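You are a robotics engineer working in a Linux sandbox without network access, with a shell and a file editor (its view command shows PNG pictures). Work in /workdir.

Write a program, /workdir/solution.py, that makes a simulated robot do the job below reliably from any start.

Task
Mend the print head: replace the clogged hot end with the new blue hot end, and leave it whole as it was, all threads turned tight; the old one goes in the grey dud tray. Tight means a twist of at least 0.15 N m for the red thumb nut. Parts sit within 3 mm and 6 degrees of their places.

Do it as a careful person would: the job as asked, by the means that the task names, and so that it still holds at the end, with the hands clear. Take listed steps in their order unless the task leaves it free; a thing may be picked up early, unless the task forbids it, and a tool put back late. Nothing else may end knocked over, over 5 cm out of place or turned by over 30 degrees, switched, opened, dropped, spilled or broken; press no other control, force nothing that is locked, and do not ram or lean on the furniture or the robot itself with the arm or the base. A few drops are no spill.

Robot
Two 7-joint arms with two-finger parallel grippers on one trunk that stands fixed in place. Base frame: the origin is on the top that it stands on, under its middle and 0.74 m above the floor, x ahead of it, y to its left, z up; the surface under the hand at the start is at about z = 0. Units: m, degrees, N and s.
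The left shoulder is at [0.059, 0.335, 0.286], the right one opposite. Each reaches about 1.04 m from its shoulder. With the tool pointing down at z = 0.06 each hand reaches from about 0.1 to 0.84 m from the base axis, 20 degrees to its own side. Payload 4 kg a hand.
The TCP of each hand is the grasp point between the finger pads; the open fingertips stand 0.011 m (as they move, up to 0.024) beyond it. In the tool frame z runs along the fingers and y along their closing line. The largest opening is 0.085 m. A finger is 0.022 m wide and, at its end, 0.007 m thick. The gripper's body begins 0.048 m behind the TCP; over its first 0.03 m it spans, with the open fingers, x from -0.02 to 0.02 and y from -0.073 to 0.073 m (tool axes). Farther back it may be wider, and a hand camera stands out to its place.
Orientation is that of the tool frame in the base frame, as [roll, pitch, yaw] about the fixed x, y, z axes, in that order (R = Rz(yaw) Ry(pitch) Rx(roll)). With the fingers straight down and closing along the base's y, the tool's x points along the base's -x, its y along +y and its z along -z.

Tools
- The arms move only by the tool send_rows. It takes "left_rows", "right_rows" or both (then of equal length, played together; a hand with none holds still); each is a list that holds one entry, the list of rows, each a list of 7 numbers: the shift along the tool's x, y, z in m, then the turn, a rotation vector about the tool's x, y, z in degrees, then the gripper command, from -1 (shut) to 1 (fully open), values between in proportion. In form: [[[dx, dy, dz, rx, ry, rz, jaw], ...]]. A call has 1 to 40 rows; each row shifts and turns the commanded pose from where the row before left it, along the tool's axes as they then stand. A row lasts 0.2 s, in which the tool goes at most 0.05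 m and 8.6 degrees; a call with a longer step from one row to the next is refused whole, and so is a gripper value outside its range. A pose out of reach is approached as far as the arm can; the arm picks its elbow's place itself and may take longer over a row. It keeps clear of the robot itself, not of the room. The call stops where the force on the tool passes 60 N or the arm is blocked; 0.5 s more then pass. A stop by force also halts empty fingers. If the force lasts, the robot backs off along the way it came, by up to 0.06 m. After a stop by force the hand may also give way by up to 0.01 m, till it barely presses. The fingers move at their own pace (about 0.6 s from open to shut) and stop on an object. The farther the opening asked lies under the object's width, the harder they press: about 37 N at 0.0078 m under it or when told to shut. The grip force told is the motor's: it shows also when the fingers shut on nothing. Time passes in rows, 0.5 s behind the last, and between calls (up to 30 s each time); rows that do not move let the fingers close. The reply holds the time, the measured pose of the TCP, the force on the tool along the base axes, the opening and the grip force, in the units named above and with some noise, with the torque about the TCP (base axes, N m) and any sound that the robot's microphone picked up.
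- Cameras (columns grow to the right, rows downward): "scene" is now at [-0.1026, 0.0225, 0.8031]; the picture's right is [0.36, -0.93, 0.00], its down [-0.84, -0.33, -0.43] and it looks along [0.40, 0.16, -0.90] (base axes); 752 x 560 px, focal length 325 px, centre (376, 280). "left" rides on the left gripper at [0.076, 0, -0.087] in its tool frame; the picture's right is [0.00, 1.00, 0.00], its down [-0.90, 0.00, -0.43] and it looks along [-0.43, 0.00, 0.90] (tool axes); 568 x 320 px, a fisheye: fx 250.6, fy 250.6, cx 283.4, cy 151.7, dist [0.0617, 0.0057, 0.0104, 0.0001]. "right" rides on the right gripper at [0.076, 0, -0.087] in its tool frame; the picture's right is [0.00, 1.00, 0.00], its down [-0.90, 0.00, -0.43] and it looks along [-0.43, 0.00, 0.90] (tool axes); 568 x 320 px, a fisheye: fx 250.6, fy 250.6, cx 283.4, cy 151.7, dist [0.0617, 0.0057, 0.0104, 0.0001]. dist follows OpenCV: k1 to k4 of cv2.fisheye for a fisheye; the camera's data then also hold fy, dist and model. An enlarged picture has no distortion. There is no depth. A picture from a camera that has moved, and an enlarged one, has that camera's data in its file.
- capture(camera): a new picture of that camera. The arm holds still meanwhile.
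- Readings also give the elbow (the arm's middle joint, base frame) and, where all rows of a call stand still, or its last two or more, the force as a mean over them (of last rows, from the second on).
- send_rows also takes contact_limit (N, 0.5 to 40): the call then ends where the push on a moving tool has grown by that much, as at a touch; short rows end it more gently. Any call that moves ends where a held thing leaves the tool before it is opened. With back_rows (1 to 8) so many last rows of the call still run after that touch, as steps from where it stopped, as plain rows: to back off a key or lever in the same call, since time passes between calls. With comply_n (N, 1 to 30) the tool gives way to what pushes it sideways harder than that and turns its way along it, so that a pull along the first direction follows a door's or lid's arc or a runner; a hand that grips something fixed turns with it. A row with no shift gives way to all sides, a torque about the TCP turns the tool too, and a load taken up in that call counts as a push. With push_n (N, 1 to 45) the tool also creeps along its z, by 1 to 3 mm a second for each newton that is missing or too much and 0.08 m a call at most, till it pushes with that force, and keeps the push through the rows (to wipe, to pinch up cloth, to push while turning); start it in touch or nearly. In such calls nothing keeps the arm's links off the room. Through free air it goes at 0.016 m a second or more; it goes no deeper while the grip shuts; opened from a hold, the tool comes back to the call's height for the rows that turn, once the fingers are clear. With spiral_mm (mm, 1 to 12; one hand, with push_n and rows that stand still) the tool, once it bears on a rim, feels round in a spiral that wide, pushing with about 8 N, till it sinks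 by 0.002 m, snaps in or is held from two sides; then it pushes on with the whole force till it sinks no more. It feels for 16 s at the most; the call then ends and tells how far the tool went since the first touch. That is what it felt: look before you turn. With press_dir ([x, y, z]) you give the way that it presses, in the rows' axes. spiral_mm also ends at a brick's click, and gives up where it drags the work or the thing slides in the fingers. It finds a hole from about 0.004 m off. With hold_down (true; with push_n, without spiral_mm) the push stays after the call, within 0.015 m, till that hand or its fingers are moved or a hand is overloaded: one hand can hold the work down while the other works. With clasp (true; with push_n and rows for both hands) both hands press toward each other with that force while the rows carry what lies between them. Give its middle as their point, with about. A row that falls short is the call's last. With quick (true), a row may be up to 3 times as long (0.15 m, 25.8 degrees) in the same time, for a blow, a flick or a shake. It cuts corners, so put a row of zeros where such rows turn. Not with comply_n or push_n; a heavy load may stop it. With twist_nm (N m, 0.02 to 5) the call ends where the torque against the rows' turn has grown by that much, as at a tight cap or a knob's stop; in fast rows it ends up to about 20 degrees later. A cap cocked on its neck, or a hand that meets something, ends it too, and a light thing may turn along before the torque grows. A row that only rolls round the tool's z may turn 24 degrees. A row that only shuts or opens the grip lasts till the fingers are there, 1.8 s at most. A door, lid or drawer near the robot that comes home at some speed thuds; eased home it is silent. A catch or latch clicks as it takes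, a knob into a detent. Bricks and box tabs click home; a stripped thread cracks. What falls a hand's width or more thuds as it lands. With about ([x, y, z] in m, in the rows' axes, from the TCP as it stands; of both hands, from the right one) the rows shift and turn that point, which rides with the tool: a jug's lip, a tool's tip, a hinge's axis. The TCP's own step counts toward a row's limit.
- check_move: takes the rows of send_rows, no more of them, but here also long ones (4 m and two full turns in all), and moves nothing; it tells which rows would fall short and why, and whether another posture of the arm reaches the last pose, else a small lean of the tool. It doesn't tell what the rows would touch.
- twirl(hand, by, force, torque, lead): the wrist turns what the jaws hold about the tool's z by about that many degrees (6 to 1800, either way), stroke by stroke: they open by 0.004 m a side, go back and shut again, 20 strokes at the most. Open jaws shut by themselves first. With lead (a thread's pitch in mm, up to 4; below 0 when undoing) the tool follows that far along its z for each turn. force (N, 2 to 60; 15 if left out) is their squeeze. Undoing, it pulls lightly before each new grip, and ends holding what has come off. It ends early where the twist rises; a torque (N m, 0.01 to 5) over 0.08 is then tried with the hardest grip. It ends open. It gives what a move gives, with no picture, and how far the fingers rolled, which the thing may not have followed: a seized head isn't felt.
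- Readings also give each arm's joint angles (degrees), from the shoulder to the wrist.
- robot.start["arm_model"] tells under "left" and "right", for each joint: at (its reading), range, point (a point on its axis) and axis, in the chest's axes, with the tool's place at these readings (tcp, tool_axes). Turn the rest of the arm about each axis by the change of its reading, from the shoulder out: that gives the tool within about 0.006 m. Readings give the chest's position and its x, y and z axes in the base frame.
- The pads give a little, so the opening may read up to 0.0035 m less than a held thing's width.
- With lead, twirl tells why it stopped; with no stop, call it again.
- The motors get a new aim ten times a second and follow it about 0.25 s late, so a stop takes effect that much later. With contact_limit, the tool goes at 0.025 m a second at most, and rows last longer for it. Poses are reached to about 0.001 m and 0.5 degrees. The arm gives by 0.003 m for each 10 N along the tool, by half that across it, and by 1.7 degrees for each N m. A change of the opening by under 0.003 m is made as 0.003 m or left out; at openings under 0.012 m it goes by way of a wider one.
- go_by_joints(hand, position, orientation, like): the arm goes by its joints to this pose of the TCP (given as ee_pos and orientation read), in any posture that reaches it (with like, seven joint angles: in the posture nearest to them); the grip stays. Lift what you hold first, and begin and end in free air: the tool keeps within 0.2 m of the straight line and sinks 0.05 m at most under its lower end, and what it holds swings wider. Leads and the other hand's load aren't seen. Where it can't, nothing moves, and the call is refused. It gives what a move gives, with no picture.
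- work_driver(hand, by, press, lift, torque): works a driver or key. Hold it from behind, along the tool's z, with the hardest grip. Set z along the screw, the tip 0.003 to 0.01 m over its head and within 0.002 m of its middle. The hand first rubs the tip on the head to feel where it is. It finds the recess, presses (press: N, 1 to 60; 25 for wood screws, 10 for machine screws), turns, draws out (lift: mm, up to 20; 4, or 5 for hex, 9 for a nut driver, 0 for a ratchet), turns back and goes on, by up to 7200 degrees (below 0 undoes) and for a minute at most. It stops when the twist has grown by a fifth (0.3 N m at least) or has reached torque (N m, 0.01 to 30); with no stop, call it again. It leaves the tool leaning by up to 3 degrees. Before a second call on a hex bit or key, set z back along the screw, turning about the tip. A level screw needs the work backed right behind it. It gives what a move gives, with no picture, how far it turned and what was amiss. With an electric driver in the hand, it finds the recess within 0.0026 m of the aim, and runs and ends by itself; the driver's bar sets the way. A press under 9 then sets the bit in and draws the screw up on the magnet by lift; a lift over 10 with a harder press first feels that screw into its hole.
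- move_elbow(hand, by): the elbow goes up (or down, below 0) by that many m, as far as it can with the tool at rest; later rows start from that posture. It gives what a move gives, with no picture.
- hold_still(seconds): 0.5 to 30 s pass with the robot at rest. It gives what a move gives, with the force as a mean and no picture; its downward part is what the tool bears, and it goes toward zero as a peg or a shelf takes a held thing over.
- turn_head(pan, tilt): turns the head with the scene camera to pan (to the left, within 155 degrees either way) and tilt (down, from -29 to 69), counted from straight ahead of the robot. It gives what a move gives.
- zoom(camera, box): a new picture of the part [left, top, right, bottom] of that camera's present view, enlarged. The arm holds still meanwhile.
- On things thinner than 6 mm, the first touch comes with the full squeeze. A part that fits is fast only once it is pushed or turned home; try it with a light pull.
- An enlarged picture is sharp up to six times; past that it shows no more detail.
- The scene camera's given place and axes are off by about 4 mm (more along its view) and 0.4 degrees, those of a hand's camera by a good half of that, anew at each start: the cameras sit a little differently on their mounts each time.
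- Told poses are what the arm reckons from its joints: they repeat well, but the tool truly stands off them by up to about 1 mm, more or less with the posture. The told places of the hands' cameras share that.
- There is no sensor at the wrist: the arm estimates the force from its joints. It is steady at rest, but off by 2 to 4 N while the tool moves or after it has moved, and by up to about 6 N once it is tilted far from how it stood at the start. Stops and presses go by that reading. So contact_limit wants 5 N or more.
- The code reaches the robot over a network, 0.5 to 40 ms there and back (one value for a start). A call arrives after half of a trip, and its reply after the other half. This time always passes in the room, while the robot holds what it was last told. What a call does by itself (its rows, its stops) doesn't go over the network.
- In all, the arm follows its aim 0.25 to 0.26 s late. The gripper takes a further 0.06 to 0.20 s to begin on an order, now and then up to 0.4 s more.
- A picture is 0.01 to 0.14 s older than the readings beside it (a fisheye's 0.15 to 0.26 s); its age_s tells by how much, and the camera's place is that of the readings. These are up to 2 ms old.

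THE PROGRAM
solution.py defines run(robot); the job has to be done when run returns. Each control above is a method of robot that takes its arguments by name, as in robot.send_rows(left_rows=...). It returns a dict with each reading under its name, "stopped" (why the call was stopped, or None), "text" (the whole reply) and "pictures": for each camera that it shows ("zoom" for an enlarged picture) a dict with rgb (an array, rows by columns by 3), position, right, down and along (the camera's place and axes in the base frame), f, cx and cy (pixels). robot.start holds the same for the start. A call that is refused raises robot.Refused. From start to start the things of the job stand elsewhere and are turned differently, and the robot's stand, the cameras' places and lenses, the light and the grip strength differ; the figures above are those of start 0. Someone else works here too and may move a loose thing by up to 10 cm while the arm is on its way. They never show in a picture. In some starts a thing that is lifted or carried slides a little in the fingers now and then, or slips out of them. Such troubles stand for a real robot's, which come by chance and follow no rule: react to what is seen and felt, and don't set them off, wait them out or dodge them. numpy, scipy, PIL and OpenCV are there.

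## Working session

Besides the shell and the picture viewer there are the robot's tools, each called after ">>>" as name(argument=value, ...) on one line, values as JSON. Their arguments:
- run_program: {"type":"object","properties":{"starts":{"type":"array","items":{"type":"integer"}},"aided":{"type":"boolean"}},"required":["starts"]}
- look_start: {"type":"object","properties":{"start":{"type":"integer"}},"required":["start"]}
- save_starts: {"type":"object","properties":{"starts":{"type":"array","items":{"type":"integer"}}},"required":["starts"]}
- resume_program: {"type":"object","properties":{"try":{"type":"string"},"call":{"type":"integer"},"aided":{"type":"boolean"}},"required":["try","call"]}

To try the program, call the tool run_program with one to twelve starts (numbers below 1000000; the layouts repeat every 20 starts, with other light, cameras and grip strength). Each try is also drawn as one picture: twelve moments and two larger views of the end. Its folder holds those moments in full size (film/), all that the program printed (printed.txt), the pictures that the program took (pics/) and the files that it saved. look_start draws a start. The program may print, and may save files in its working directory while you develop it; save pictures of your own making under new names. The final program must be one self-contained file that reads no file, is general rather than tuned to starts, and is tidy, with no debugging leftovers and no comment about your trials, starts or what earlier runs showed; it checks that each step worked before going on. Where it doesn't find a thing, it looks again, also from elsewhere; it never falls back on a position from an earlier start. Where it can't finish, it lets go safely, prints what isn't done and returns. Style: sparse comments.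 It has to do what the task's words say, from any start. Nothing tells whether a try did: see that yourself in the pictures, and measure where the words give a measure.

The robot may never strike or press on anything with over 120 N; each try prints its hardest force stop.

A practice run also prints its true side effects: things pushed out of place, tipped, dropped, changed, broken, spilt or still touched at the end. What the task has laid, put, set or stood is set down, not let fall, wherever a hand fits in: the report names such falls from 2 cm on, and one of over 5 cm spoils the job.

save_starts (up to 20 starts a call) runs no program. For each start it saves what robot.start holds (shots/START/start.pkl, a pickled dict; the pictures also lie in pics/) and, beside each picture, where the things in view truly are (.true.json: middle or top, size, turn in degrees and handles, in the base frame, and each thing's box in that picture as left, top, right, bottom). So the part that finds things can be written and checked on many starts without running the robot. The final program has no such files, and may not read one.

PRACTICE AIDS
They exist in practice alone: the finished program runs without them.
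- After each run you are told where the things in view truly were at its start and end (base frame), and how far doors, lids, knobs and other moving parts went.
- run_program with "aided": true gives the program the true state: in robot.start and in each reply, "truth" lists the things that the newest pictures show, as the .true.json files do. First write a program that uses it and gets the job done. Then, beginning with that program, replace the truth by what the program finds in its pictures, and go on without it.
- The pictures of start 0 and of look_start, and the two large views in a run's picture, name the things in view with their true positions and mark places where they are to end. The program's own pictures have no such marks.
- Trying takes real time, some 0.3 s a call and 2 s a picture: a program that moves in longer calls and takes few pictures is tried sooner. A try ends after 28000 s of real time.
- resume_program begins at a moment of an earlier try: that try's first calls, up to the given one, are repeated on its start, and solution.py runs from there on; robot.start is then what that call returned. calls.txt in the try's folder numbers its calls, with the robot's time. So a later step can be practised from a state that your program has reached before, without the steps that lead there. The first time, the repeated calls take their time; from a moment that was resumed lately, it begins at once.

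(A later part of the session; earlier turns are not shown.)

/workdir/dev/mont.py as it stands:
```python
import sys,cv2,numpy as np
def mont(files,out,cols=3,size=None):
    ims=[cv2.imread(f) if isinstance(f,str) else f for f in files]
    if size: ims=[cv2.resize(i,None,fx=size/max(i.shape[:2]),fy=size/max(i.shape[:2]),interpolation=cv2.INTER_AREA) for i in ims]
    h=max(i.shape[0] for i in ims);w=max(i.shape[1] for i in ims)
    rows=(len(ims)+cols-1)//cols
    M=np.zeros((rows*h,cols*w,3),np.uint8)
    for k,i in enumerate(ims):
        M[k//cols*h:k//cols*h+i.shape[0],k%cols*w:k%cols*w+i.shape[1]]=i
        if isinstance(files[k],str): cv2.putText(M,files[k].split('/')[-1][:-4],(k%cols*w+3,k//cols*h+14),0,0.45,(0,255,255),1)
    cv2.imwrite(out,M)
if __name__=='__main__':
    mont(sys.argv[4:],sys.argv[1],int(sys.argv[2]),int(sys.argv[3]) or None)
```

```bash
cd /workdir; cat src/b_vision.py
```

```text
def ramp(value, middle, width):
    return np.clip((value - middle) / width + 0.5, 0, 1)


def camera_pose(picture):
    pose = np.eye(4)
    pose[:3] = np.column_stack([picture['right'], picture['down'], picture['along'],
                                np.asarray(picture['position']) * 1000])
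    return pose


def colour_gains(rgb):
    """Gains that bring the green mat to a standard colour."""
    pixels = rgb.reshape(-1, 3).astype(float)
    r, g, b = pixels.T
    mat = pixels[(g > 1.1 * r) & (g > 1.05 * b) & (g > 40)]
    return np.array([86, 120, 97]) / np.median(mat, axis=0) if len(mat) > 3000 else np.ones(3)


class View:
    """An undistorted picture with its camera's pose in the base frame."""

    def __init__(self, picture, correction, gains, target):
        self.told = camera_pose(picture)
        self.pose = self.told @ correction
        self.f = picture['f']
        self.centre = np.array([picture['cx'], picture['cy']])
        self.raw = picture['rgb']
        self.size = self.raw.shape[:2]
        self.rgb = cv2.GaussianBlur((self.raw * gains).astype(np.float32), (0, 0), 0.8)
        self.mm = float(self.f / self.local(target)[2])
        self.hidden = self.mask([])
        self.tone = functools.lru_cache(None)(lambda name: self.classify(name).astype(np.float32))
        self.patches = functools.lru_cache(None)(self.label)

    def local(self, points):
        return (points - self.pose[:3, 3]) @ self.pose[:3, :3]

    def project(self, points):
        q = self.local(points)
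        return self.centre + self.f * q[..., :2] / np.maximum(q[..., 2:], 5)

    def ray(self, pixels):
        flat = (pixels - self.centre) / self.f
        return np.concatenate([flat, np.ones_like(flat[..., :1])], axis=-1) @ self.pose[:3, :3].T

    def on_plane(self, pixels, z):
        ray = self.ray(pixels)
        return self.pose[:3, 3] + ray * (z - self.pose[2, 3]) / ray[..., 2:]

    def paint(self, mask, solid, value=1):
        hull = cv2.convexHull(np.clip(self.project(solid.points), -4e3, 4e3).astype(np.float32))
        cv2.fillConvexPoly(mask, np.round(hull * 16).astype(np.int32), value, shift=4)

    def mask(self, solids, margin=0):
        mask = np.zeros(self.size, np.uint8)
        for solid in solids:
            self.paint(mask, solid)
        return cv2.dilate(mask, self.disc(margin)) if margin else mask

    def disc(self, radius):
        return cv2.getStructuringElement(cv2.MORPH_ELLIPSE, (2 * max(round(radius * self.mm), 1) + 1,) * 2)

    def classify(self, name):
        r, g, b = cv2.split(self.rgb)
        if name in ('red', 'orange'):
            hue = (g - b) / np.maximum(r - b, 1)
            warm = ramp((r - np.minimum(g, b)) / (r + 12), 0.36, 0.14) * (1 - ramp(hue, 0.46, 0.08))
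            orange = ramp(hue, 0.125, 0.06)
            # A nut's glossy flank mirrors the mat and looks dark orange.
            return warm * (orange if name == 'orange' else 1 - orange * ramp(g, 34, 8))
        if name == 'hole':
            depth = np.maximum(r - g, 0)
            around = cv2.morphologyEx(depth, cv2.MORPH_CLOSE, np.ones(self.disc(4).shape))
            return 1 - ramp(depth / (around + 1), 0.65, 0.2)
        if name == 'plain':
            return 1 - ramp((r - b) / (r + 12), 0.36, 0.14)
        if name == 'blue':
            return ramp((b - g) / (b + 12), 0.22, 0.12) * (b > r)
        if name == 'green':
            return ramp((g - r) / (g + 6), 0.16, 0.08) * ramp((g - b) / (g + 6), 0.09, 0.06)
        if name == 'grey':
            top = self.rgb.max(axis=2)
            return 1 - ramp((top - self.rgb.min(axis=2)) / (top + 6), 0.15, 0.08)
        if name == 'bright':
            return ramp(self.rgb.min(axis=2), 90, 40)
        return self.stripes(np.log(r + g + b + 30))

    def stripes(self, shade):
        """Marks the close parallel lines of cooling fins."""
        shade = cv2.GaussianBlur(shade, (0, 0), 0.25 * self.mm) - cv2.GaussianBlur(shade, (0, 0), 0.7 * self.mm)
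        du, dv = (cv2.Sobel(shade, cv2.CV_32F, d, 1 - d) * self.mm / 8 for d in (1, 0))
        doubled = np.dstack([du ** 2 - dv ** 2, 2 * du * dv]) / (du ** 2 + dv ** 2 + 0.08 ** 2)[..., None]
        doubled = cv2.resize(doubled, None, fx=1 / self.mm, fy=1 / self.mm, interpolation=cv2.INTER_AREA)
        aligned = cv2.medianBlur(norm(cv2.GaussianBlur(doubled, (0, 0), 1.5)), 5)
        aligned = cv2.morphologyEx(aligned, cv2.MORPH_OPEN, cv2.getStructuringElement(cv2.MORPH_ELLIPSE, (13, 13)))
        return ramp(cv2.resize(aligned, self.size[::-1]), 0.27, 0.1)

    def label(self, name):
        mask = cv2.morphologyEx((self.tone(name) > 0.5).astype(np.uint8), cv2.MORPH_OPEN, self.disc(0.6))
        return cv2.connectedComponents(mask)[1]

    def blobs(self, mask, z, bridge=0):
        """Middle pixel, area and outline on the plane z of each patch; gaps up to twice bridge are closed."""
        mask = cv2.morphologyEx(mask.astype(np.uint8), cv2.MORPH_OPEN, self.disc(1))
        joined = cv2.dilate(mask, np.ones(self.disc(bridge).shape)) if bridge else mask
        count, labels = cv2.connectedComponents(joined)
        found = []
        for k in range(1, count):
            pixels = cv2.findNonZero((labels == k).astype(np.uint8) & mask)
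            middle = pixels[:, 0].mean(axis=0)
            if self.ray(middle)[2] < -0.3:
                cell = self.on_plane(middle + [[0, 0], [1, 0], [0, 1]], z)
                area = len(pixels) * norm(np.cross(cell[1] - cell[0], cell[2] - cell[0]))
                found.append((middle, area, self.on_plane(cv2.convexHull(pixels)[:, 0], z)))
        return found

    def share(self, tone, solids):
        """The share of the solids' visible area that has this tone."""
        area = self.mask(solids) > self.hidden
        return self.tone(tone)[area].sum() / max(area.sum(), 1)

    def outline(self, solids):
        """Points on the visible silhouette, with their outward normals in the picture, tone and spacing."""
        found = []
        body = self.mask(solids) | self.hidden
        for solid in solids:
            if not solid.tone:
                continue
            uv = self.project(solid.points)
            ring = cv2.convexHull(uv.astype(np.float32), returnPoints=False)[:, 0]
            ring = np.append(ring, ring[0])
            sides = np.diff(uv[ring], axis=0)
            lengths = norm(sides) + 1e-6
            run = np.append(0, np.cumsum(lengths))
            at = (np.arange(90) + 0.5) * run[-1] / 90
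            k = np.searchsorted(run, at) - 1
            along = ((at - run[k]) / lengths[k])[:, None]
            points = solid.points[ring[k]] * (1 - along) + solid.points[ring[k + 1]] * along
            normals = sides[k][:, ::-1] * [1, -1] / lengths[k, None]
            u, v = np.round(self.project(points) + 2 * normals).astype(int).T
            keep = (u > 3) & (v > 3) & (u < self.size[1] - 4) & (v < self.size[0] - 4)
            keep[keep] = body[v[keep], u[keep]] == 0
            if keep.any():
                found.append((points[keep], normals[keep], solid.tone, run[-1] / 90))
        return found

    def edges(self, points, normals, tone, reach):
        """How far outward the seen edge lies from each outline point, and how much that counts."""
        steps = np.linspace(-reach, reach, 17)[None, :, None] * self.mm * normals[:, None]
        spots = (self.project(points)[:, None] + steps).astype(np.float32)
        inside = cv2.remap(self.tone(tone), spots, None, cv2.INTER_LINEAR, borderMode=cv2.BORDER_REPLICATE)
        weight = np.ones(len(points))
        if reach < 1:
            weight = np.clip(inside[:, :3].mean(axis=1) - inside[:, -3:].mean(axis=1), 0, 1) ** 2
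            colour = cv2.remap(self.rgb, spots, None, cv2.INTER_LINEAR, borderMode=cv2.BORDER_REPLICATE)
            colour = colour - colour[:, -3:].mean(axis=1, keepdims=True)
            step = colour[:, :3].mean(axis=1, keepdims=True)
            inside = np.clip((colour * step).sum(axis=2) / ((step ** 2).sum(axis=2) + 1), 0, 1)
        miss = (inside.mean(axis=1) - 0.5) * 2 * reach
        if reach < 1:
            weight = weight / (1 + (miss / 0.25) ** 2)
        return miss, weight * (0.2 if tone == 'fins' else 1)

    def contrast(self, solids):
        """The share of the solids' visible outline that lies on an edge of their tone."""
        weights = [self.edges(points, normals, tone, 0.8)[1] > 0.1
                   for points, normals, tone, _ in self.outline(solids) if tone != 'fins']
        return np.concatenate(weights).mean() if weights else 0

    def overlap(self, solids):
        """Agreement, from 0 to 1, between the solids and the patches of their tones that they touch."""
        names = sorted({s.tone for s in solids if s.tone})
        labels = self.mask([])
        for solid in sorted(solids, key=lambda s: -norm(self.local(s.points.mean(axis=0)))):
            self.paint(labels, solid, names.index(solid.tone) + 1 if solid.tone else 255)
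        shares, weights = [], []
        for k, name in enumerate(names, 1):
            drawn, patches = labels == k, self.patches(name)
            touched = np.bincount(patches[drawn], minlength=patches.max() + 1) > 2 * self.mm ** 2
            touched[0] = False
            seen = touched[patches]
            both = np.count_nonzero(seen & drawn)
            wrong = np.count_nonzero((seen ^ drawn) > self.hidden)
            shares.append(both / max(both + wrong, 0.5 * np.count_nonzero(drawn), 1))
            weights.append(np.count_nonzero(drawn) ** 0.4)
        return np.dot(shares, weights) / max(sum(weights), 1)


FREE, LEVEL, FLAT = (1, 1, 1, 1, 1, 1), (1, 1, 1, 0, 0, 1), (1, 1, 0, 0, 0, 1)
SHIFT = (1, 1, 0, 0, 0, 0)
COARSE, FINE = (6, 3, 1.5), (1.2, 0.8, 0.8)


def fit(views, shape, pose, free, reaches=(4, 2) + FINE):
    """Moves a shape, along and about the free axes, until its outline lies on the seen edges."""
    basis = np.diag(np.repeat([1, 1 / 20], 3) * free)
    pose = pose.copy()
    for reach in np.repeat(reaches, 3):
        normal, pull = 0.02 * np.eye(6), np.zeros(6)
        for view in views:
            for points, normals, tone, spacing in view.outline(placed(pose, shape)):
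                miss, weight = view.edges(points, normals, tone, reach)
                weight = weight * spacing / view.mm
                q = view.local(points)
                push = np.column_stack([normals, -(normals * q[:, :2]).sum(axis=1) / q[:, 2]]) @ view.pose[:3, :3].T
                rows = np.hstack([push, np.cross(points - pose[:3, 3], push)]) @ basis
                normal += rows.T @ (rows * weight[:, None]) + np.eye(6) * weight.sum() * 0.001 * reach
                pull += rows.T @ (miss * weight)
        step = basis @ np.linalg.solve(normal, pull)
        pose[:3, 3] += step[:3]
        pose[:3, :3] = Rotation.from_rotvec(step[3:]).as_matrix() @ pose[:3, :3]
    return pose


def agreement(views, shape, pose):
    return np.mean([view.overlap(placed(pose, shape)) for view in views])


def crossings(views, kind):
    """Points where blobs of a part's main tone in two views meet."""
    tone, bridge = kind.shape[0].tone, 18 if kind is SHROUD else 0
    rays = [[view.ray(middle) for middle, area, _ in view.blobs((view.tone(tone) > 0.5) > view.hidden, 30, bridge)
             if 0.15 < area / kind.area < 3] for view in views]
    origins = [view.pose[:3, 3] for view in views]
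    found = []
    for a, b in itertools.product(*rays):
        s, t = np.linalg.lstsq(np.column_stack([a, -b]), origins[1] - origins[0], rcond=None)[0]
        p, q = origins[0] + s * a, origins[1] + t * b
        if norm(p - q) < 12 and -15 < p[2] < 110:
            found.append((p + q) / 2)
    return found


def recognise(views, kind, guesses):
    """The pose that agrees best with the views, and its agreement."""
    for keep, reaches in ((14, COARSE), (2, (2,) + FINE), (1, ())):
        guesses = sorted(guesses, key=lambda pose: -agreement(views, kind.shape, pose))[:keep]
        guesses = [fit(views, kind.shape, pose, FREE, reaches) for pose in guesses]
    return guesses[0], agreement(views, kind.shape, guesses[0])
```

```bash
cd /workdir; cat src/c_hand.py; cat dev/hook.py; cat dev/build.py; cat dev/vis.py
```

```text
# An aim is a pose of the hand: x, y, z, yaw, pitch. At yaw 0 its camera is on the side toward the robot.
DOWN = np.diag([-1.0, 1, -1, 1])
SHOULDER, WRIST, NEAREST = np.array([59.0, -335, 286]), -310, 252


def tool(aim):
    return frame(aim[:3], aim[3], aim[4]) @ DOWN


def easy_yaw(point):
    """The yaw in the middle of the wrist's range."""
    return heading(point[:2] - SHOULDER[:2]) - 178


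def aim_at(point, yaw, pitch=0.0):
    return np.array([*point, easy_yaw(point) + wrap(yaw - easy_yaw(point)), pitch])


def vantage(point, yaw, back, aside, above):
    """The aim that puts the hand's camera that far behind, beside and above the point."""
    return aim_at(point + apply(frame(yaw=yaw), [76 - back, aside, above - 87]), yaw)


def shifted(aim, x=0.0, y=0.0, z=0.0):
    return aim + [x, y, z, 0, 0]


class Hand:
    def __init__(self, robot, side):
        self.robot, self.side, self.reply = robot, side, robot.start
        self.opening = 85
        self.loaded = False
        self.lens = robot.start['pictures'][side]
        self.mount = inv(self.pose) @ camera_pose(self.lens)

    def read(self, name):
        return np.array(self.reply[f'{self.side}_{name}'], float)

    @property
    def width(self):
        return float(self.read('gripper_width')) * 1000

    @property
    def wrist(self):
        return self.read('joint angles')[6]

    @property
    def pose(self):
        return frame(self.read('ee_pos') * 1000, *self.read('orientation')[::-1])

    @property
    def aim(self):
        pose = self.pose @ DOWN
        yaw, pitch, _ = Rotation.from_matrix(pose[:3, :3]).as_euler('ZYX', degrees=True)
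        about = self.wrist - 190 + heading(pose[:3, 3] - SHOULDER)
        return np.array([*pose[:3, 3], about + wrap(yaw - about), pitch])

    @property
    def jaw(self):
        return float(np.clip(self.opening / 42.5 - 1, -1, 1))

    def call(self, control, **arguments):
        self.reply = getattr(self.robot, control)(**arguments)
        if self.loaded and (self.width < 1.5 or 'left the tool' in (self.reply['stopped'] or '')):
            self.loaded = False
            raise Trouble('it slipped out of the fingers')
        return self.reply['stopped']

    def rows(self, aims, step, turn=8):
        rows, aim, pose = [], self.aim, self.pose
        for goal in aims:
            count = int(max(norm(goal[:3] - aim[:3]) / step, norm(goal[3:] - aim[3:]) / turn) - 0.03) + 1
            for between_aim in np.linspace(aim, goal, count + 1)[1:]:
                change = inv(pose) @ tool(between_aim)
                rows.append([*(change[:3, 3] / 1000).tolist(), *turn_of(change).tolist(), self.jaw])
                pose = tool(between_aim)
            aim = goal
        return rows

    def send(self, rows, **options):
        for k in range(0, len(rows), 40):
            if self.call('send_rows', **{f'{self.side}_rows': [rows[k:k + 40]]}, **options):
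                return True
        return False

    def miss(self, aim):
        error = inv(self.pose) @ tool(aim)
        return max(norm(error[:3, 3]), norm(turn_of(error)))

    def move(self, aims, step=40, within=2.0):
        self.send(self.rows(aims, step, 7.5))
        self.settle(aims[-1], within)

    def settle(self, aim, within=0.4):
        for _ in range(3):
            if self.miss(aim) > 8:
                raise Trouble('the arm did not get where it was sent')
            if self.miss(aim) <= within:
                return
            self.send(self.rows([aim], 10))

    def touch(self, aim, step):
        """Goes gently toward the aim; tells whether something stopped it twice at the same height."""
        height = np.inf
        while self.send(self.rows([aim], step, 2), contact_limit=6):
            if height - self.aim[2] < 0.7:
                return True
            height = self.aim[2]
        return False

    def grip(self, opening):
        self.opening = opening
        self.send([[0, 0, 0, 0, 0, 0, self.jaw]])

    def roll(self, angle, pitch=0.0):
        """Turns clockwise about the fingers, following a thread of this pitch."""
        count = int(abs(angle) / 13) + 1
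        if self.send([[0, 0, float(angle / count / 360 * pitch / 1000), 0, 0, float(angle / count), self.jaw]] * count):
            raise Trouble('the wrist was stopped')

    def twirl(self, by, **options):
        self.loaded, self.opening = False, 32
        self.call('twirl', hand=self.side, by=by, force=25, lead=THREAD_PITCH * np.sign(by), **options)
        return self.reply['text']

    def raise_elbow(self):
        if abs(self.read('joint angles')[2]) > 25:
            self.call('move_elbow', hand=self.side, by=0.3)

    def can_reach(self, aims):
        try:
            reply = self.robot.check_move(**{f'{self.side}_rows': [self.rows(aims, 200, 60)]})
        except self.robot.Refused:
            return False
        return 'fall short' not in reply['text']

    def zoom(self, point, radius):
        """An enlarged picture of the ball of this radius round the point."""
        self.call('hold_still', seconds=0.5)
        q = apply(inv(self.pose @ self.mount), point)
        angle = between(q / norm(q), Z) * np.pi / 180
        angle *= 1 + self.lens['dist'][0] * angle ** 2
        middle = [self.lens['cx'], self.lens['cy']] + self.lens['f'] * angle * q[:2] / (norm(q[:2]) + 1e-9)
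        half = np.clip(self.lens['f'] * np.arctan(radius / norm(q)), 48, 230)
        size = np.array(self.lens['rgb'].shape[1::-1])
        span = np.minimum([2 * half, 2 * half], size)
        corner = np.clip(middle - span / 2, 0, size - span)
        reply = self.robot.zoom(camera=self.side, box=[int(v) for v in (*corner, *(corner + span))])
        picture = reply['pictures']['zoom']
        # The camera's place is tied to the TCP's reading, since that is what moves are judged by.
        position = self.pose[:3, 3] - camera_pose(picture)[:3, :3] @ inv(self.mount)[:3, 3]
        return dict(picture, position=position / 1000)


class Terrain:
    """The height of the highest thing over each millimetre of the table."""
    CORNER = np.array([-100, -800])

    def __init__(self, table, solids, points):
        self.heights = np.full((1600, 1100), table, np.float32)
        for solid in sorted(solids, key=lambda s: s.points[:, 2].max()):
            hull = cv2.convexHull(np.round((solid.points[:, :2] - self.CORNER) * 16).astype(np.int32))
            cv2.fillConvexPoly(self.heights, hull, float(solid.points[:, 2].max()), shift=4)
        np.maximum.at(self.heights, self.cells(points), points[:, 2])
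        self.grown = functools.lru_cache(None)(lambda margin: cv2.dilate(self.heights, np.ones((2 * margin + 1,) * 2)))

    def cells(self, points):
        last = np.array(self.heights.shape) - 1
        return tuple(np.clip(np.round(points[:, :2] - self.CORNER).astype(int)[:, ::-1], 0, last).T)

    def clearance(self, points, margin):
        """The least height of the points above everything within the margin round them."""
        return (points[:, 2] - self.grown(margin)[self.cells(points)]).min()

    def free_spots(self, level, room, near):
        """Spots on the surface at this level with that much room, in easy reach, nearest first."""
        space = cv2.distanceTransform((abs(self.heights - level) < 0.5).astype(np.uint8), cv2.DIST_L2, 5)
        v, u = np.nonzero(space[::5, ::5] > 0.6 * room)
        spots = 5 * np.column_stack([u, v]) + self.CORNER
        cost = norm(spots - near[:2]) + 30 * np.maximum(room - space[5 * v, 5 * u], 0)
        cost += 30 * np.maximum(NEAREST + 10 - norm(spots - SHOULDER[:2]), 0) + 3 * np.maximum(230 - spots[:, 0], 0)
        chosen = []
        while len(chosen) < 5 and len(spots):
            chosen.append(spots[cost.argmin()])
            keep = norm(spots - chosen[-1]) > 50
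            spots, cost = spots[keep], cost[keep]
        return chosen


Grip = namedtuple('Grip', 'aim axes width opening cost exact')


def possible_grips(part, pitches):
    """Ways to take a part where it lies; exact ones put it back in its seat as it is held."""
    axis = part.pose[:3, :3] @ part.kind.axis
    for rank, site in enumerate(part.kind.sites):
        if site.across is not None:
            across = part.pose[:3, :3] @ site.across
            yaws = [] if abs(across[2]) > 0.6 else [heading(across) - 90, heading(across) + 90]
        else:
            yaws = range(0, 360, 15) if abs(axis[2]) > 0.95 else [heading(axis), heading(axis) + 180]
        point = apply(part.pose, site.point)
        for yaw, pitch in itertools.product(yaws, pitches):
            axes = tool([0, 0, 0, yaw, pitch])[:3, :3]
            twist = abs(wrap(yaw - easy_yaw(point)))
            base = 4 * rank + 0.15 * abs(pitch) + 0.005 * twist + 0.3 * max(twist - 155, 0) + (axes[:, 0] @ axis > 0.7) * 3
            for aside, bite, gap in itertools.product((0, 3, -3, 7, -7), (2.5, 1.5), (8, 4.5)):
                aim = aim_at(point - axes @ [aside, 0, fingertip(site.width) - bite], yaw, pitch)
                failures = sum(norm(bad[:3] - aim[:3]) < 8 and norm(bad[3:] - aim[3:]) < 20 for bad in part.bad_grips)
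                cost = base + abs(aside) - bite - gap + 25 * failures
                yield Grip(aim, axes, site.width, min(round(site.width + 2 * gap), 85), cost, rank == pitch == aside == 0)


# ---------------------------------------------------------------- dev hook (practice only)
import time as _time, pickle as _pickle, traceback as _tb, os as _os, base64 as _b64
np.set_printoptions(precision=2, suppress=True, linewidth=220)
_S = dict(truth={}, clock=0, n=0, t0=_time.time(), job=None, views=[], depth=0)
_OPT = dict()
_STATE = None
def _log(*a):
    with open('log.txt', 'a') as f:
        print('%4d %5.0f' % (_S['n'], _S['clock']), ' ' * _S['depth'], *a, file=f)
def _p(T):
    if T is None: return 'None'
    e = Rotation.from_matrix(T[:3, :3]).as_euler('ZYX', degrees=True)
    return '%.1f %.1f %.1f ypr %.1f %.1f %.1f' % (*T[:3, 3], *e)
def _s(v):
    if isinstance(v, Part): return v.name
    if isinstance(v, Grip): return 'grip%s o%d c%.1f' % (v.aim.round(1), v.opening, v.cost)
    if isinstance(v, np.ndarray): return _p(v) if v.shape == (4, 4) else str(v.round(1))
    if isinstance(v, (tuple, list)): return '(' + ', '.join(map(_s, v[:3])) + ')'
    if isinstance(v, (float, np.floating)): return '%.2f' % v
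    if isinstance(v, (View, Solid, Kind)): return '.'
    return str(v)[:60]
class _Robot:
    def __init__(s, r): s._r = r; s.start = r.start; s.Refused = r.Refused
    def __getattr__(s, name):
        def f(**kw):
            _S['n'] += 1
            try: rep = getattr(s._r, name)(**kw)
            except s.Refused as e:
                _log('REFUSED', name, str(e)[:200]); raise
            _S['clock'] = rep.get('clock', _S['clock'])
            t = rep.get('truth')
            if t:
                t = t.get('things', t) if isinstance(t, dict) else t
                _S['truth'] = t
            skip = ('clock', 'left_', 'right_', 'chest', 'head pan')
            ex = ' | '.join(l for l in rep['text'].split('\n') if not l.startswith(skip) and 'allow' not in l)
            if name == 'twirl' or (name == 'send_rows' and ('sound' in ex or 'short' in ex or (rep['stopped'] and 'contact_limit' not in kw) or 'left the' in ex)):
                _log('>>', name, rep['right_ee_pos'], rep['right_gripper_width'], rep['right_wrist_force'], ex[:200].replace('the twist at the wrist ', ''))
            return rep
        return f
_NAMES = {'left nut': 'red thumb nut', 'right nut': 'red thumb nut', 'fan shroud': 'orange fan shroud', 'clogged hot end': 'clogged hot end', 'new hot end': 'new blue hot end'}
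def _truth(part, pose):
    c = [t for t in _S['truth'] if t['name'] == _NAMES[part.name] and 'centre' in t]
    if not c: return 'no truth'
    if pose is None: return 'T ' + str([(t['centre'], t['yaw'], t['tilt']) for t in c])
    mid = apply(pose, (part.skin.min(0) + part.skin.max(0)) / 2)
    t = min(c, key=lambda t: norm(np.array(t['centre']) * 1000 - mid))
    return 'err %s Tyaw %s Ttilt %s' % ((mid - np.array(t['centre']) * 1000).round(1), wrap(t['yaw'] + 90), t['tilt'])
def _wrap(cls, name, after=None, quiet=False):
    g = getattr(cls, name)
    def f(self, *a, **k):
        t = _time.process_time()
        if not quiet: _log(name, ' '.join(map(_s, a)))
        _S['depth'] += 1
        try: r = g(self, *a, **k)
        except Trouble as e:
            _log('!!', name, e); raise
        finally: _S['depth'] -= 1
        if after: _log(' =' + name, after(self, r, *a), 'cpu %.0f' % (_time.process_time() - t) if _time.process_time() - t > 3 else '')
        return r
    setattr(cls, name, f)
_wrap(Bench, 'spot_head', lambda s, r: _p(r) + ' gains ' + str(s.gains), True)
_wrap(Bench, 'calibrate', lambda s, r, v: 'corr ' + _p(s.correction) + ' head ' + _p(s.head) + ' ' + _truth(s.nuts[0], s.nuts[0].pose), True)
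_wrap(Bench, 'feel_top', lambda s, r, n: '%.2f' % r, True)
_wrap(Bench, 'find_posts', lambda s, r, *a: 'rel ' + _p(inv(s.mat) @ s.head), True)
_wrap(Bench, 'survey', lambda s, r, *a: 'tray ' + _p(s.tray) + ' clutter ' + str([c.points.mean(0)[:2].round().tolist() for c in s.clutter]), True)
_wrap(Bench, 'locate', lambda s, r, p: p.name + ' ' + _p(p.pose) + ' ' + _truth(p, p.pose), True)
_wrap(Bench, 'inspect', lambda s, r, p, pt, e: _s(pt) + ' ' + str(_S.pop('scores', '')) + (' NONE ' + _truth(p, None) if r is None else ''), True)
_wrap(Job, 'look_at_held', lambda s, r: '%.2f inhand %s %s c%.2f' % (r, _p(DOWN @ s.in_hand), _truth(s.held, s.hand.pose @ s.in_hand), _S.get('contrast', -1)), True)
_wrap(Job, 'pick', lambda s, r, *a: 'w %.1f' % s.hand.width)
_wrap(Job, 'insert', lambda s, r, p, seat, y: 'dz %.2f' % (s.hand.pose @ s.in_hand - seat)[2, 3])
_wrap(Job, 'lower', lambda s, r, aim: '%s at %s' % (_s(s.hand.aim - aim), _s(aim)), True)
for _n in ('unscrew', 'tighten', 'spin', 'set_aside', 'withdraw'): _wrap(Job, _n)
_rec = recognise
def recognise(views, kind, guesses):
    r = _rec(views, kind, guesses); _S.setdefault('scores', []).append('%d:%.2f' % (len(guesses), r[1])); _S['raw'] = r[0]
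    _S['scores'].append('z%.1f p%.0f r%.0f' % (r[0][2, 3], *Rotation.from_matrix(r[0][:3, :3]).as_euler('ZYX', degrees=True)[1:]))
    return r
_con = View.contrast
def _contrast(s, solids):
    r = _con(s, solids); _S['contrast'] = r
    if solids[0].tone in ('bright', 'plain'): _log('post', solids[0].points.mean(0).round(2), 'c%.2f' % r)
    return r
View.contrast = _contrast
_view = Bench.view
def _viewf(s, point, radius):
    v = _view(s, point, radius)
    _S['views'].append(dict(n=_S['n'], told=v.told, corr=s.correction, gains=s.gains, point=point, pose=s.hand.pose, w=s.hand.width, truth=_S['truth'], head=s.head, in_hand=s.in_hand))
    _pickle.dump(_S['views'], open('views.pkl', 'wb'))
    return v
Bench.view = _viewf
_persist = Job.persist
def _save(s):
    d = {k: getattr(s, k) for k in ('correction', 'gains', 'mat', 'head', 'tray', 'leaflet_foot')}
    d['clutter'] = [c.points for c in s.clutter]; d['poses'] = [p.pose for p in s.parts]; d['tight'] = [s.parts.index(n) for n in s.tight]
    d['mount'] = s.hand.mount; d['opening'] = s.hand.opening; d['lens'] = {k: v for k, v in s.hand.lens.items() if k != 'rgb'}; d['step'] = _S['step']
    _pickle.dump(d, open('state%d_call%d.pkl' % (_S['step'], _S['n']), 'wb'))
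def _persistf(s, step):
    _S['step'] = _S.get('step', -1) + 1
    if _STATE and _S['step'] < _STATE['step']: return
    if _S['step'] > _OPT.get('last', 99): raise Unfinished
    _log('#### step', _S['step'], 'real %.0f' % (_time.time() - _S['t0'])); _save(s)
    return _persist(s, step)
Job.persist = _persistf
_init = Job.__init__
def _initf(s, robot):
    if _STATE:
        robot.start = dict(robot.start, pictures={'right': dict(_STATE['lens'], rgb=np.zeros((320, 568, 3), np.uint8))})
    _init(s, robot); _S['job'] = s
    if _STATE:
        for k in ('correction', 'gains', 'mat', 'head', 'tray', 'leaflet_foot'): setattr(s, k, _STATE[k])
        s.clutter = [Solid(c, None) for c in _STATE['clutter']]; s.tight = [s.parts[i] for i in _STATE['tight']]
        for p, q in zip(s.parts, _STATE['poses']): p.pose = q
        s.hand.mount = _STATE['mount']; s.hand.opening = _STATE['opening']
Job.__init__ = _initf
_run = run
def run(robot):
    if _STATE: _S['n'] = _STATE['call']
    try: _run(_Robot(robot))
    except Exception:
        _log(_tb.format_exc()); print(_tb.format_exc()[-700:])
    _log('end real %.0f' % (_time.time() - _S['t0']))
"""build.py final | build.py dev [state.pkl] [extra.py ...] [key=value ...]"""
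import sys,glob,pickle,base64,re
src=''.join(open(f).read() for f in sorted(glob.glob('/workdir/src/[a-z]_*.py')))
if sys.argv[1]=='dev':
    src+=open('/workdir/dev/hook.py').read()
    for a in sys.argv[2:]:
        if a.endswith('.pkl'):
            d=pickle.load(open(a,'rb'));d['call']=int(re.search(r'call(\d+)',a).group(1))
            src+='\n_STATE=_pickle.loads(_b64.b64decode(%r))\n'%base64.b64encode(pickle.dumps(d));print('resume at call',d['call'])
        elif a.endswith('.py'): src+='\n'+open(a).read()
        else:
            k,v=a.split('=');src+='\n_OPT[%r]=%s\n'%(k,v)
open('/workdir/solution.py','w').write(src);compile(src,'solution.py','exec');print(len(src.split('\n')),'lines')
import sys,json,glob,pickle,time
sys.path.insert(0,'/workdir/dev')
from mont import mont
for f in sorted(glob.glob('/workdir/src/[a-z]_*.py')): exec(open(f).read())
np.set_printoptions(precision=2,suppress=True,linewidth=200)
def loadpic(path):
    p=json.load(open(path[:-4]+'.json'))
    p=dict(p);p['rgb']=cv2.imread(path)[...,::-1].copy()
    return p
def views_of(run):
    D=pickle.load(open(f'/workdir/runs/{run}/views.pkl','rb'))
    fs=sorted(glob.glob(f'/workdir/runs/{run}/pics/*_zoom.png'),key=lambda f:int(f.split('/')[-1].split('_')[0]))
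    return {d['n']:dict(d,file=f) for d,f in zip(D[::-1],fs[::-1])}
def V(run,n,D={}):
    if run not in D: D[run]=views_of(run)
    d=D[run][n];p=loadpic(d['file'])
    if 'told' in d: p['position']=d['told'][:3,3]/1000
    v=View(p,d['corr'],d['gains'],d['point'])
    v.hidden=v.mask(placed(d['pose'],fingers(d['w'])),1);v.d=d
    return v
def draw(v,solids,img=None,gain=1.0,col=(0,255,255),crop=None,size=400):
    img=np.clip(v.rgb[...,::-1]*gain,0,255).astype(np.uint8).copy() if img is None else img
    k=1;o=np.zeros(2)
    if crop:
        c=v.project(np.vstack([s.points for s in solids]).mean(0));h=crop*v.mm;k=size/2/h;o=c-h
        img=cv2.warpAffine(img,np.array([[k,0,-o[0]*k],[0,k,-o[1]*k]]),(size,size),flags=cv2.INTER_CUBIC)
    if col:
      for s in solids:
        h=cv2.convexHull(((v.project(s.points)-o)*k).astype(np.float32))
        cv2.polylines(img,[np.round(h*16).astype(np.int32)],True,col,1,cv2.LINE_AA,4)
    return img
def tones(v,*names):
    return (np.clip(np.dstack([v.tone(n) if n else np.zeros(v.size) for n in (list(names)+[None]*3)[:3][::-1]]),0,1)*255).astype(np.uint8)
def pstr(T):
    e=Rotation.from_matrix(T[:3,:3]).as_euler('ZYX',degrees=True)
    return '%7.2f %7.2f %6.2f ypr %6.1f %5.1f %5.1f'%(*T[:3,3],*e)
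```

```bash
cd /workdir; sed -n 1,330p src/d_job.py
```

```text
PITCHES = (0, -15, 15, -30, 30, -45, 45, 55)
NUDGES = [(0, 0), (1.2, 0), (-1.2, 0), (0, 1.2), (0, -1.2)]
TIGHT, TRIES = 0.28, 12


class Bench:
    """What is known about the things on the table, and the looking that keeps it up to date."""

    def __init__(self, robot):
        self.hand = Hand(robot, 'right')
        self.correction, self.gains = np.eye(4), np.ones(3)
        self.mat = self.head = self.tray = None
        self.leaflet_foot, self.clutter = MAT_FAR + 20, []
        self.nuts = [Part(f'{name} nut', NUT, (0, side * STUD_Y, NUT_TOP - 5))
                     for name, side in (('left', 1), ('right', -1))]
        self.shroud = Part('fan shroud', SHROUD, (0, 0, 57))
        self.old = Part('clogged hot end', OLD_END, (0, 0, 41))
        self.new = Part('new hot end', NEW_END, (0, 0, 41))
        self.parts = self.nuts + [self.shroud, self.old, self.new]
        self.held = self.in_hand = None

    def height(self, z):
        return self.mat[2, 3] + z

    def fixtures(self):
        return placed(self.head, CARRIAGE) + ([] if self.tray is None else placed(self.tray, TRAY_WALLS))

    def others(self, part=None):
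        return [solid for other in self.parts if other is not part for solid in other.solids()]

    def terrain(self, without=None):
        solids = placed(self.mat, [MAT] + leaflet(self.leaflet_foot)) + self.fixtures() + self.clutter
        return Terrain(self.height(0), solids, np.vstack([p.points() for p in self.parts if p is not without]))

    def travel(self, goal, opening=None):
        """Goes to the goal, or as near above it as is free, just clear of everything on the way."""
        hand, terrain = self.hand, self.terrain()
        if not hand.loaded:
            hand.raise_elbow()
        body = [gripper(round(width)) for width in (hand.width, opening or hand.width)]
        body = np.vstack(body + ([apply(self.in_hand, self.held.skin)] if self.held else []))
        change = goal - hand.aim
        path = np.linspace(hand.aim, goal, int(max(norm(change[:2]) / 15, norm(change[3:]) / 7)) + 2)
        for k, aim in enumerate(path):
            wrist = (apply(tool(aim), WRIST * Z) - SHOULDER)[:2]
            if 0 < k < len(path) - 1:
                aim[:2] += wrist * max(NEAREST / norm(wrist) - 1, 0)
            points = apply(tool(aim), body)
            aim[2] += max(13 - terrain.clearance(points, 8), self.height(42) - points[:, 2].min(), 0)
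        path[:, 2] = np.maximum(path[:, 2], np.minimum(maximum_filter1d(path[:, 2], 3), path[:, 2] + 40))
        if path[0, 2] > hand.aim[2] + 3:
            hand.move(path[:1], 8 if self.held else 20)
        hand.opening = opening or hand.opening
        hand.move(path[1:], 25 if self.held else 40)
        return path[-1]

    def view(self, point, radius):
        view = View(self.hand.zoom(point, radius), self.correction, self.gains, point)
        view.hidden = view.mask(placed(self.hand.pose, fingers(self.hand.width)), 1)
        return view

    def look_from(self, point, yaw, offset, radius):
        self.travel(vantage(point, yaw, *offset), 85)
        return self.view(point, radius)

    def feel_top(self, nut):
        """The height of a nut's top, by touch."""
        top = apply(self.head @ nut.seat, 5 * Z)
        aim = aim_at(top + fingertip(12) * Z, -90)
        self.travel(shifted(aim, z=8), 12)
        if not self.hand.touch(shifted(aim, z=-5), 2):
            raise Trouble(f'the {nut.name} was not felt')
        return self.hand.aim[2] - fingertip(12)

    def spot_head(self):
        for x, y in ((310, -20), (330, 150), (360, -170), (420, 0)):
            self.hand.move([aim_at(np.array([x, y, 370]), 0)])
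            point = np.array([x + 20, y, 70])
            picture = self.hand.zoom(point, 300)
            self.gains = colour_gains(picture['rgb'])
            view = View(picture, self.correction, self.gains, point)
            spots = [view.on_plane(middle, 70) for middle, area, _ in view.blobs(view.tone('red') > 0.5, 70)
                     if 250 < area < 1000]
            for left, right in itertools.permutations(spots, 2):
                head = frame((left + right)[:2] / 2, heading(left - right) - 90)
                plate = placed(head @ self.shroud.seat, SHROUD.shape[:1])
                if left[1] > right[1] and abs(norm(left - right) - 2 * STUD_Y) < 8 and view.share('orange', plate) > 0.15:
                    return head
        raise Trouble('the print head is not in sight')

    def adopt_head(self, head):
        self.mat = self.head = head
        for part in self.nuts + [self.shroud, self.old]:
            part.pose = head @ part.seat

    def calibrate(self, views):
        """Finds the head's place and the camera's true seat on the hand from the nuts' holes."""
        marks = []
        for view, nut in itertools.product(views, self.nuts):
            pose = fit([view], NUT.shape, nut.pose, SHIFT, (10,) + COARSE)
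            if view.overlap(placed(pose, NUT.shape)) > 0.7:
                hole = apply(fit([view], NUT_HOLE, pose, SHIFT, FINE), 5 * Z)
                marks.append((view, view.project(hole), apply(nut.seat, 5 * Z)))

        def misses(x):
            self.correction = frame(x[:3], *x[3:6])
            self.adopt_head(frame([x[6], x[7], self.height(0)], x[8]))
            found = [x[:3] / 2.5, x[3:6] / 0.3]
            for view, pixel, top in marks:
                view.pose = view.told @ self.correction
                found.append((view.on_plane(pixel, self.height(NUT_TOP)) - apply(self.head, top))[:2] / 0.15)
            return np.concatenate(found)

        start = np.array([0] * 6 + [*self.head[:2, 3], heading(self.head[:3, 0])])
        if len(marks) < 5 or abs(misses(least_squares(misses, start).x)[6:]).max() > 4:
            raise Trouble('the views of the nuts do not agree')

    def find_head(self):
        self.correction = np.eye(4)
        self.adopt_head(self.spot_head())
        top = apply(self.head, NUT_TOP * Z)
        views = [self.look_from(top, yaw, (30, 0, 165), 72) for yaw in (0, -180, -90)]
        self.calibrate(views)
        table = self.feel_top(self.nuts[1]) - NUT_TOP
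        if abs(table) > 8:
            raise Trouble('the nut is not at the expected height')
        self.adopt_head(frame((0, 0, table)) @ self.head)
        self.calibrate(views + [self.look_from(self.nuts[1].pose[:3, 3], -90, (76, 0, 125), 25)])

    def find_posts(self, nuts, shape, back):
        """Corrects the loose carriage's place by the standoffs or studs of these nuts."""
        posts, seen = [apply(self.head, nut.seat[:3, 3] * [1, 1, 0]) for nut in nuts], []
        for post in posts:
            for yaw in (0, -180, -90):
                view = self.look_from(post + 58 * Z, yaw, (back, 0, 150), 20)
                pose = fit([view], shape, frame(post, heading(self.head[:3, 0])), SHIFT, (3, 2) + FINE)
                if view.contrast(placed(pose, shape)) > 0.5 and norm(pose[:3, 3] - post) < 4:
                    seen.append(pose[:3, 3])
                    break
            else:
                raise Trouble('a stud of the carriage is not in sight')
        if len(seen) == 1:
            self.head = frame(seen[0] - posts[0]) @ self.head
        elif abs(norm(seen[0] - seen[1]) - 2 * STUD_Y) < 1.2:
            self.head = frame((seen[0] + seen[1]) / 2, heading(seen[0] - seen[1]) - 90)
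        else:
            raise Trouble('the studs are not where they belong')

    def survey(self, x=20, y=0):
        """Looks at the mat from high up; notes the tray and whatever else lies there."""
        view = self.look_from(apply(self.mat, [x, y, MAT_TOP]), 0, (70, 0, 440), 430)
        inner = Solid(MAT.points * [0.95, 0.97, 0] + MAT_TOP * Z, None)
        unknown = view.mask(placed(self.mat, [inner])) > (view.mask(placed(self.head, CARRIAGE), 4) | view.hidden)
        for _, area, outline in view.blobs(unknown & (view.tone('grey') > 0.5), self.height(28), 3):
            if area > 5000:
                middle, (a, b), angle = cv2.minAreaRect(outline[:, :2].astype(np.float32))
                guess = frame([*middle, self.height(0)], angle + 90 * (a > b))
                self.tray = fit([view], TRAY, guess, FLAT, (8, 5, 3))
        unknown = unknown > view.mask(self.fixtures() + self.others(), 6)
        self.clutter = [Solid(outline + 10 * Z, None) for _, area, outline
                        in view.blobs(unknown & (view.tone('green') < 0.5), self.height(24)) if area > 100]
        return view

    def clues(self, part):
        """Places where the part may lie, the likeliest first."""
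        if part.last_seen is not None:
            yield part.last_seen
        for x, y in ((20, 0), (20, 170), (60, -170), (-40, 60)):
            view, kind = self.survey(x, y), part.kind
            mask = view.tone('grey') + view.tone('orange') if kind is OLD_END else view.tone(kind.shape[0].tone)
            known = self.others(part) + (self.fixtures() if kind is OLD_END else [])
            blobs = view.blobs((mask > 0.5) > (view.mask(known, 3) | view.hidden), self.height(25), 8)
            points = [(abs(np.log(area / kind.area)), view.on_plane(middle, self.height(25))) for middle, area, _ in blobs]
            points = [(odd, p) for odd, p in points if odd < 1.5 and apply(inv(self.mat), p)[0] < MAT_FAR + 40
                      and NEAREST - 60 < norm((p - SHOULDER)[:2]) < 800 and p[0] > 120]
            yield from (p for _, p in sorted(points, key=lambda item: item[0])[:4])

    def hide_above(self, views, part, z):
        solids = [Solid(np.maximum(s.points, [-np.inf, -np.inf, z]), None)
                  for s in self.fixtures() + self.others(part) if s.points[:, 2].max() > z]
        for view in views:
            view.hidden = view.hidden | view.mask(solids, 1)

    def inspect(self, part, point, expected):
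        """The part's pose from pairs of close views, or None if it is not near this point."""
        kind, views = part.kind, []
        twins = [s.points.mean(axis=0) for s in self.others(part) if s.tone == kind.shape[0].tone]
        for yaw in (0, -90, -180):
            pair = [self.look_from(point, yaw, (40, aside, 170), 78) for aside in (55, -55)]
            seeds = [s for s in crossings(pair, kind) if all(norm(s - twin) > 14 for twin in twins)]
            if not seeds and (yaw or expected is None):
                return None
            seed = min(seeds, key=lambda s: norm(s - point), default=point)
            self.hide_above(pair, part, seed[2])
            views += pair
            pose, score = recognise(views, kind, [expected]) if expected is not None else (None, 0)
            if score < 0.78 and seeds:
                guesses = [frame(seed - turn[:3, :3] @ kind.mark) @ turn for turn in kind.attitudes]
                pose, score = recognise(views, kind, guesses + ([] if pose is None else [pose]))
            if score > 0.76 - 0.03 * len(views) and norm((pose[:3, 3] - point)[:2]) < 60:
                return self.rested(part, views, pose, score)
            if not seeds:
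                return None
            point = seed
        return None

    def rested(self, part, views, pose, score):
        """The pose made level, and set on the mat or in its seat, where the views allow it."""
        shape = part.kind.shape
        if part.tilt(pose) < 25:
            level = fit(views, shape, frame(pose[:3, 3], heading(pose[:3, 0])), LEVEL, (2,) + FINE)
            drop = min((self.height(z) - level[2, 3] for z in (MAT_TOP - part.skin[:, 2].min(), part.seat[2, 3])), key=abs)
            for guess in (fit(views, shape, frame(drop * Z) @ level, FLAT, FINE), level):
                if agreement(views, shape, guess) > score - 0.35 * (1 - score):
                    return guess
        return pose

    def locate(self, part):
        expected, part.pose = part.pose, None
        if expected is not None:
            part.last_seen = expected[:3, 3]
            self.clutter.append(Solid(apply(expected, part.skin), None))
        for point in self.clues(part):
            part.pose = self.inspect(part, point, expected)
            if part.pose is not None:
                self.clutter = [s for s in self.clutter
                                if min(norm((s.points.mean(axis=0) - p)[:2]) for p in (point, part.pose[:3, 3])) > 30]
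                self.leaflet_foot = max(self.leaflet_foot, apply(inv(self.mat), part.points())[:, 0].max() + 3)
                return
            expected = None
        raise Trouble(f'the {part.name} is not in sight')


class Job(Bench):
    def __init__(self, robot):
        super().__init__(robot)
        self.robot = robot
        self.grip = None
        self.tight = []

    def feasible(self, part, options):
        """The first of the options whose grip has room for the fingers and is in reach."""
        around, bare = self.terrain(), self.terrain(without=part)
        refusals = 0
        for grip, *rest in options:
            pose = tool(grip.aim)
            if (around.clearance(apply(pose, gripper(grip.opening)), 2) > 0.8
                    and bare.clearance(apply(pose, gripper(grip.width)), 1) > 0.8
                    and norm((apply(pose, WRIST * Z) - SHOULDER)[:2]) > NEAREST - 40):
                if grip.exact or self.hand.can_reach([shifted(grip.aim, z=40), grip.aim]):
                    return grip, *rest
                refusals += 1
                if refusals > 150:
                    break
        return None

    def exact_grip(self, part):
        grips = [(g,) for g in sorted(possible_grips(part, (0,)), key=lambda g: g.cost) if g.exact and g.cost < 25]
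        found = self.feasible(part, grips) if part.tilt(part.pose) < 0.1 else None
        return found and found[0]

    def levelling_grip(self, part):
        """A grip, and the pitch for setting down, that leave the part as nearly upright as can be."""
        axis, upright = part.pose[:3, :3] @ part.kind.axis, between(part.kind.axis, Z)
        ups = np.array([tool([0, 0, 0, 0, pitch])[2, :3] for pitch in PITCHES])
        options = []
        for grip in possible_grips(part, PITCHES):
            costs = np.maximum(abs(between(ups, axis @ grip.axes) - upright) - 8, 0) + 0.15 * np.abs(PITCHES)
            options.append((grip.cost + costs.min(), grip, PITCHES[costs.argmin()]))
        found = self.feasible(part, (option[1:] for option in sorted(options, key=lambda option: option[0])))
        if not found:
            raise Trouble(f'there is no room to grip the {part.name}')
        return found

    def pick(self, part, grip):
        hand = self.hand
        hand.settle(self.travel(grip.aim, grip.opening), 0.5)
        try:
            if hand.touch(grip.aim, 4):
                raise Trouble(f'the fingers met something on the way to the {part.name}')
            hand.settle(grip.aim)
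            hand.grip(0)
            if abs(hand.width - grip.width) > 4.5:
                raise Trouble(f'the fingers missed the {part.name}')
        except Trouble:
            part.bad_grips.append(grip.aim)
            hand.grip(grip.opening)
            raise
        self.take_hold(part, grip, part.pose)

    def take_hold(self, part, grip, pose):
        self.held, self.grip, self.in_hand = part, grip, inv(self.hand.pose) @ pose
        self.hand.loaded, part.pose = True, None

    def look_at_held(self):
        """Corrects the held part's place between the pads; tells how far off it was."""
        kind = self.held.kind
        view = self.view((self.hand.pose @ self.in_hand)[:3, 3], 25 + kind.room / 2)
        before, shape = self.hand.pose @ self.in_hand, kind.shape
        free = SHIFT if kind is NUT else LEVEL if kind is SHROUD else FLAT
        pose = fit([view], shape, before, free, (3, 1.5) + FINE)
        if view.contrast(placed(pose, shape)) < 0.4:
            return np.inf
        self.in_hand = inv(self.hand.pose) @ pose
        return norm(apply(pose, self.held.skin) - apply(before, self.held.skin)).mean()

    def release(self):
        self.held.pose, self.hand.loaded = self.hand.pose @ self.in_hand, False
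        self.held = None
        self.hand.grip(self.grip.opening)

    def yaw_for(self, direction):
        """The hand's yaw that points the held part's x axis this way."""
        return direction - heading((DOWN @ self.in_hand)[:3, 0])

    def aim_down(self, spot, level, yaw, pitch):
        """The aim at which the held part, or the gripper if that comes first, stands on a level spot."""
        pose = tool([0, 0, 0, yaw, pitch])
        points = apply(pose @ self.in_hand, self.held.skin)
        lowest = min(points[:, 2].min(), apply(pose, gripper(self.grip.opening))[:, 2].min())
        middle = (points.min(axis=0) + points.max(axis=0)) / 2
        return aim_at(np.array([*(spot[:2] - middle[:2]), level - lowest]), yaw, pitch)

    def lower(self, aim):
        self.hand.touch(shifted(aim, z=-6), 2.5)
        self.release()

    def park(self, pitch):
```

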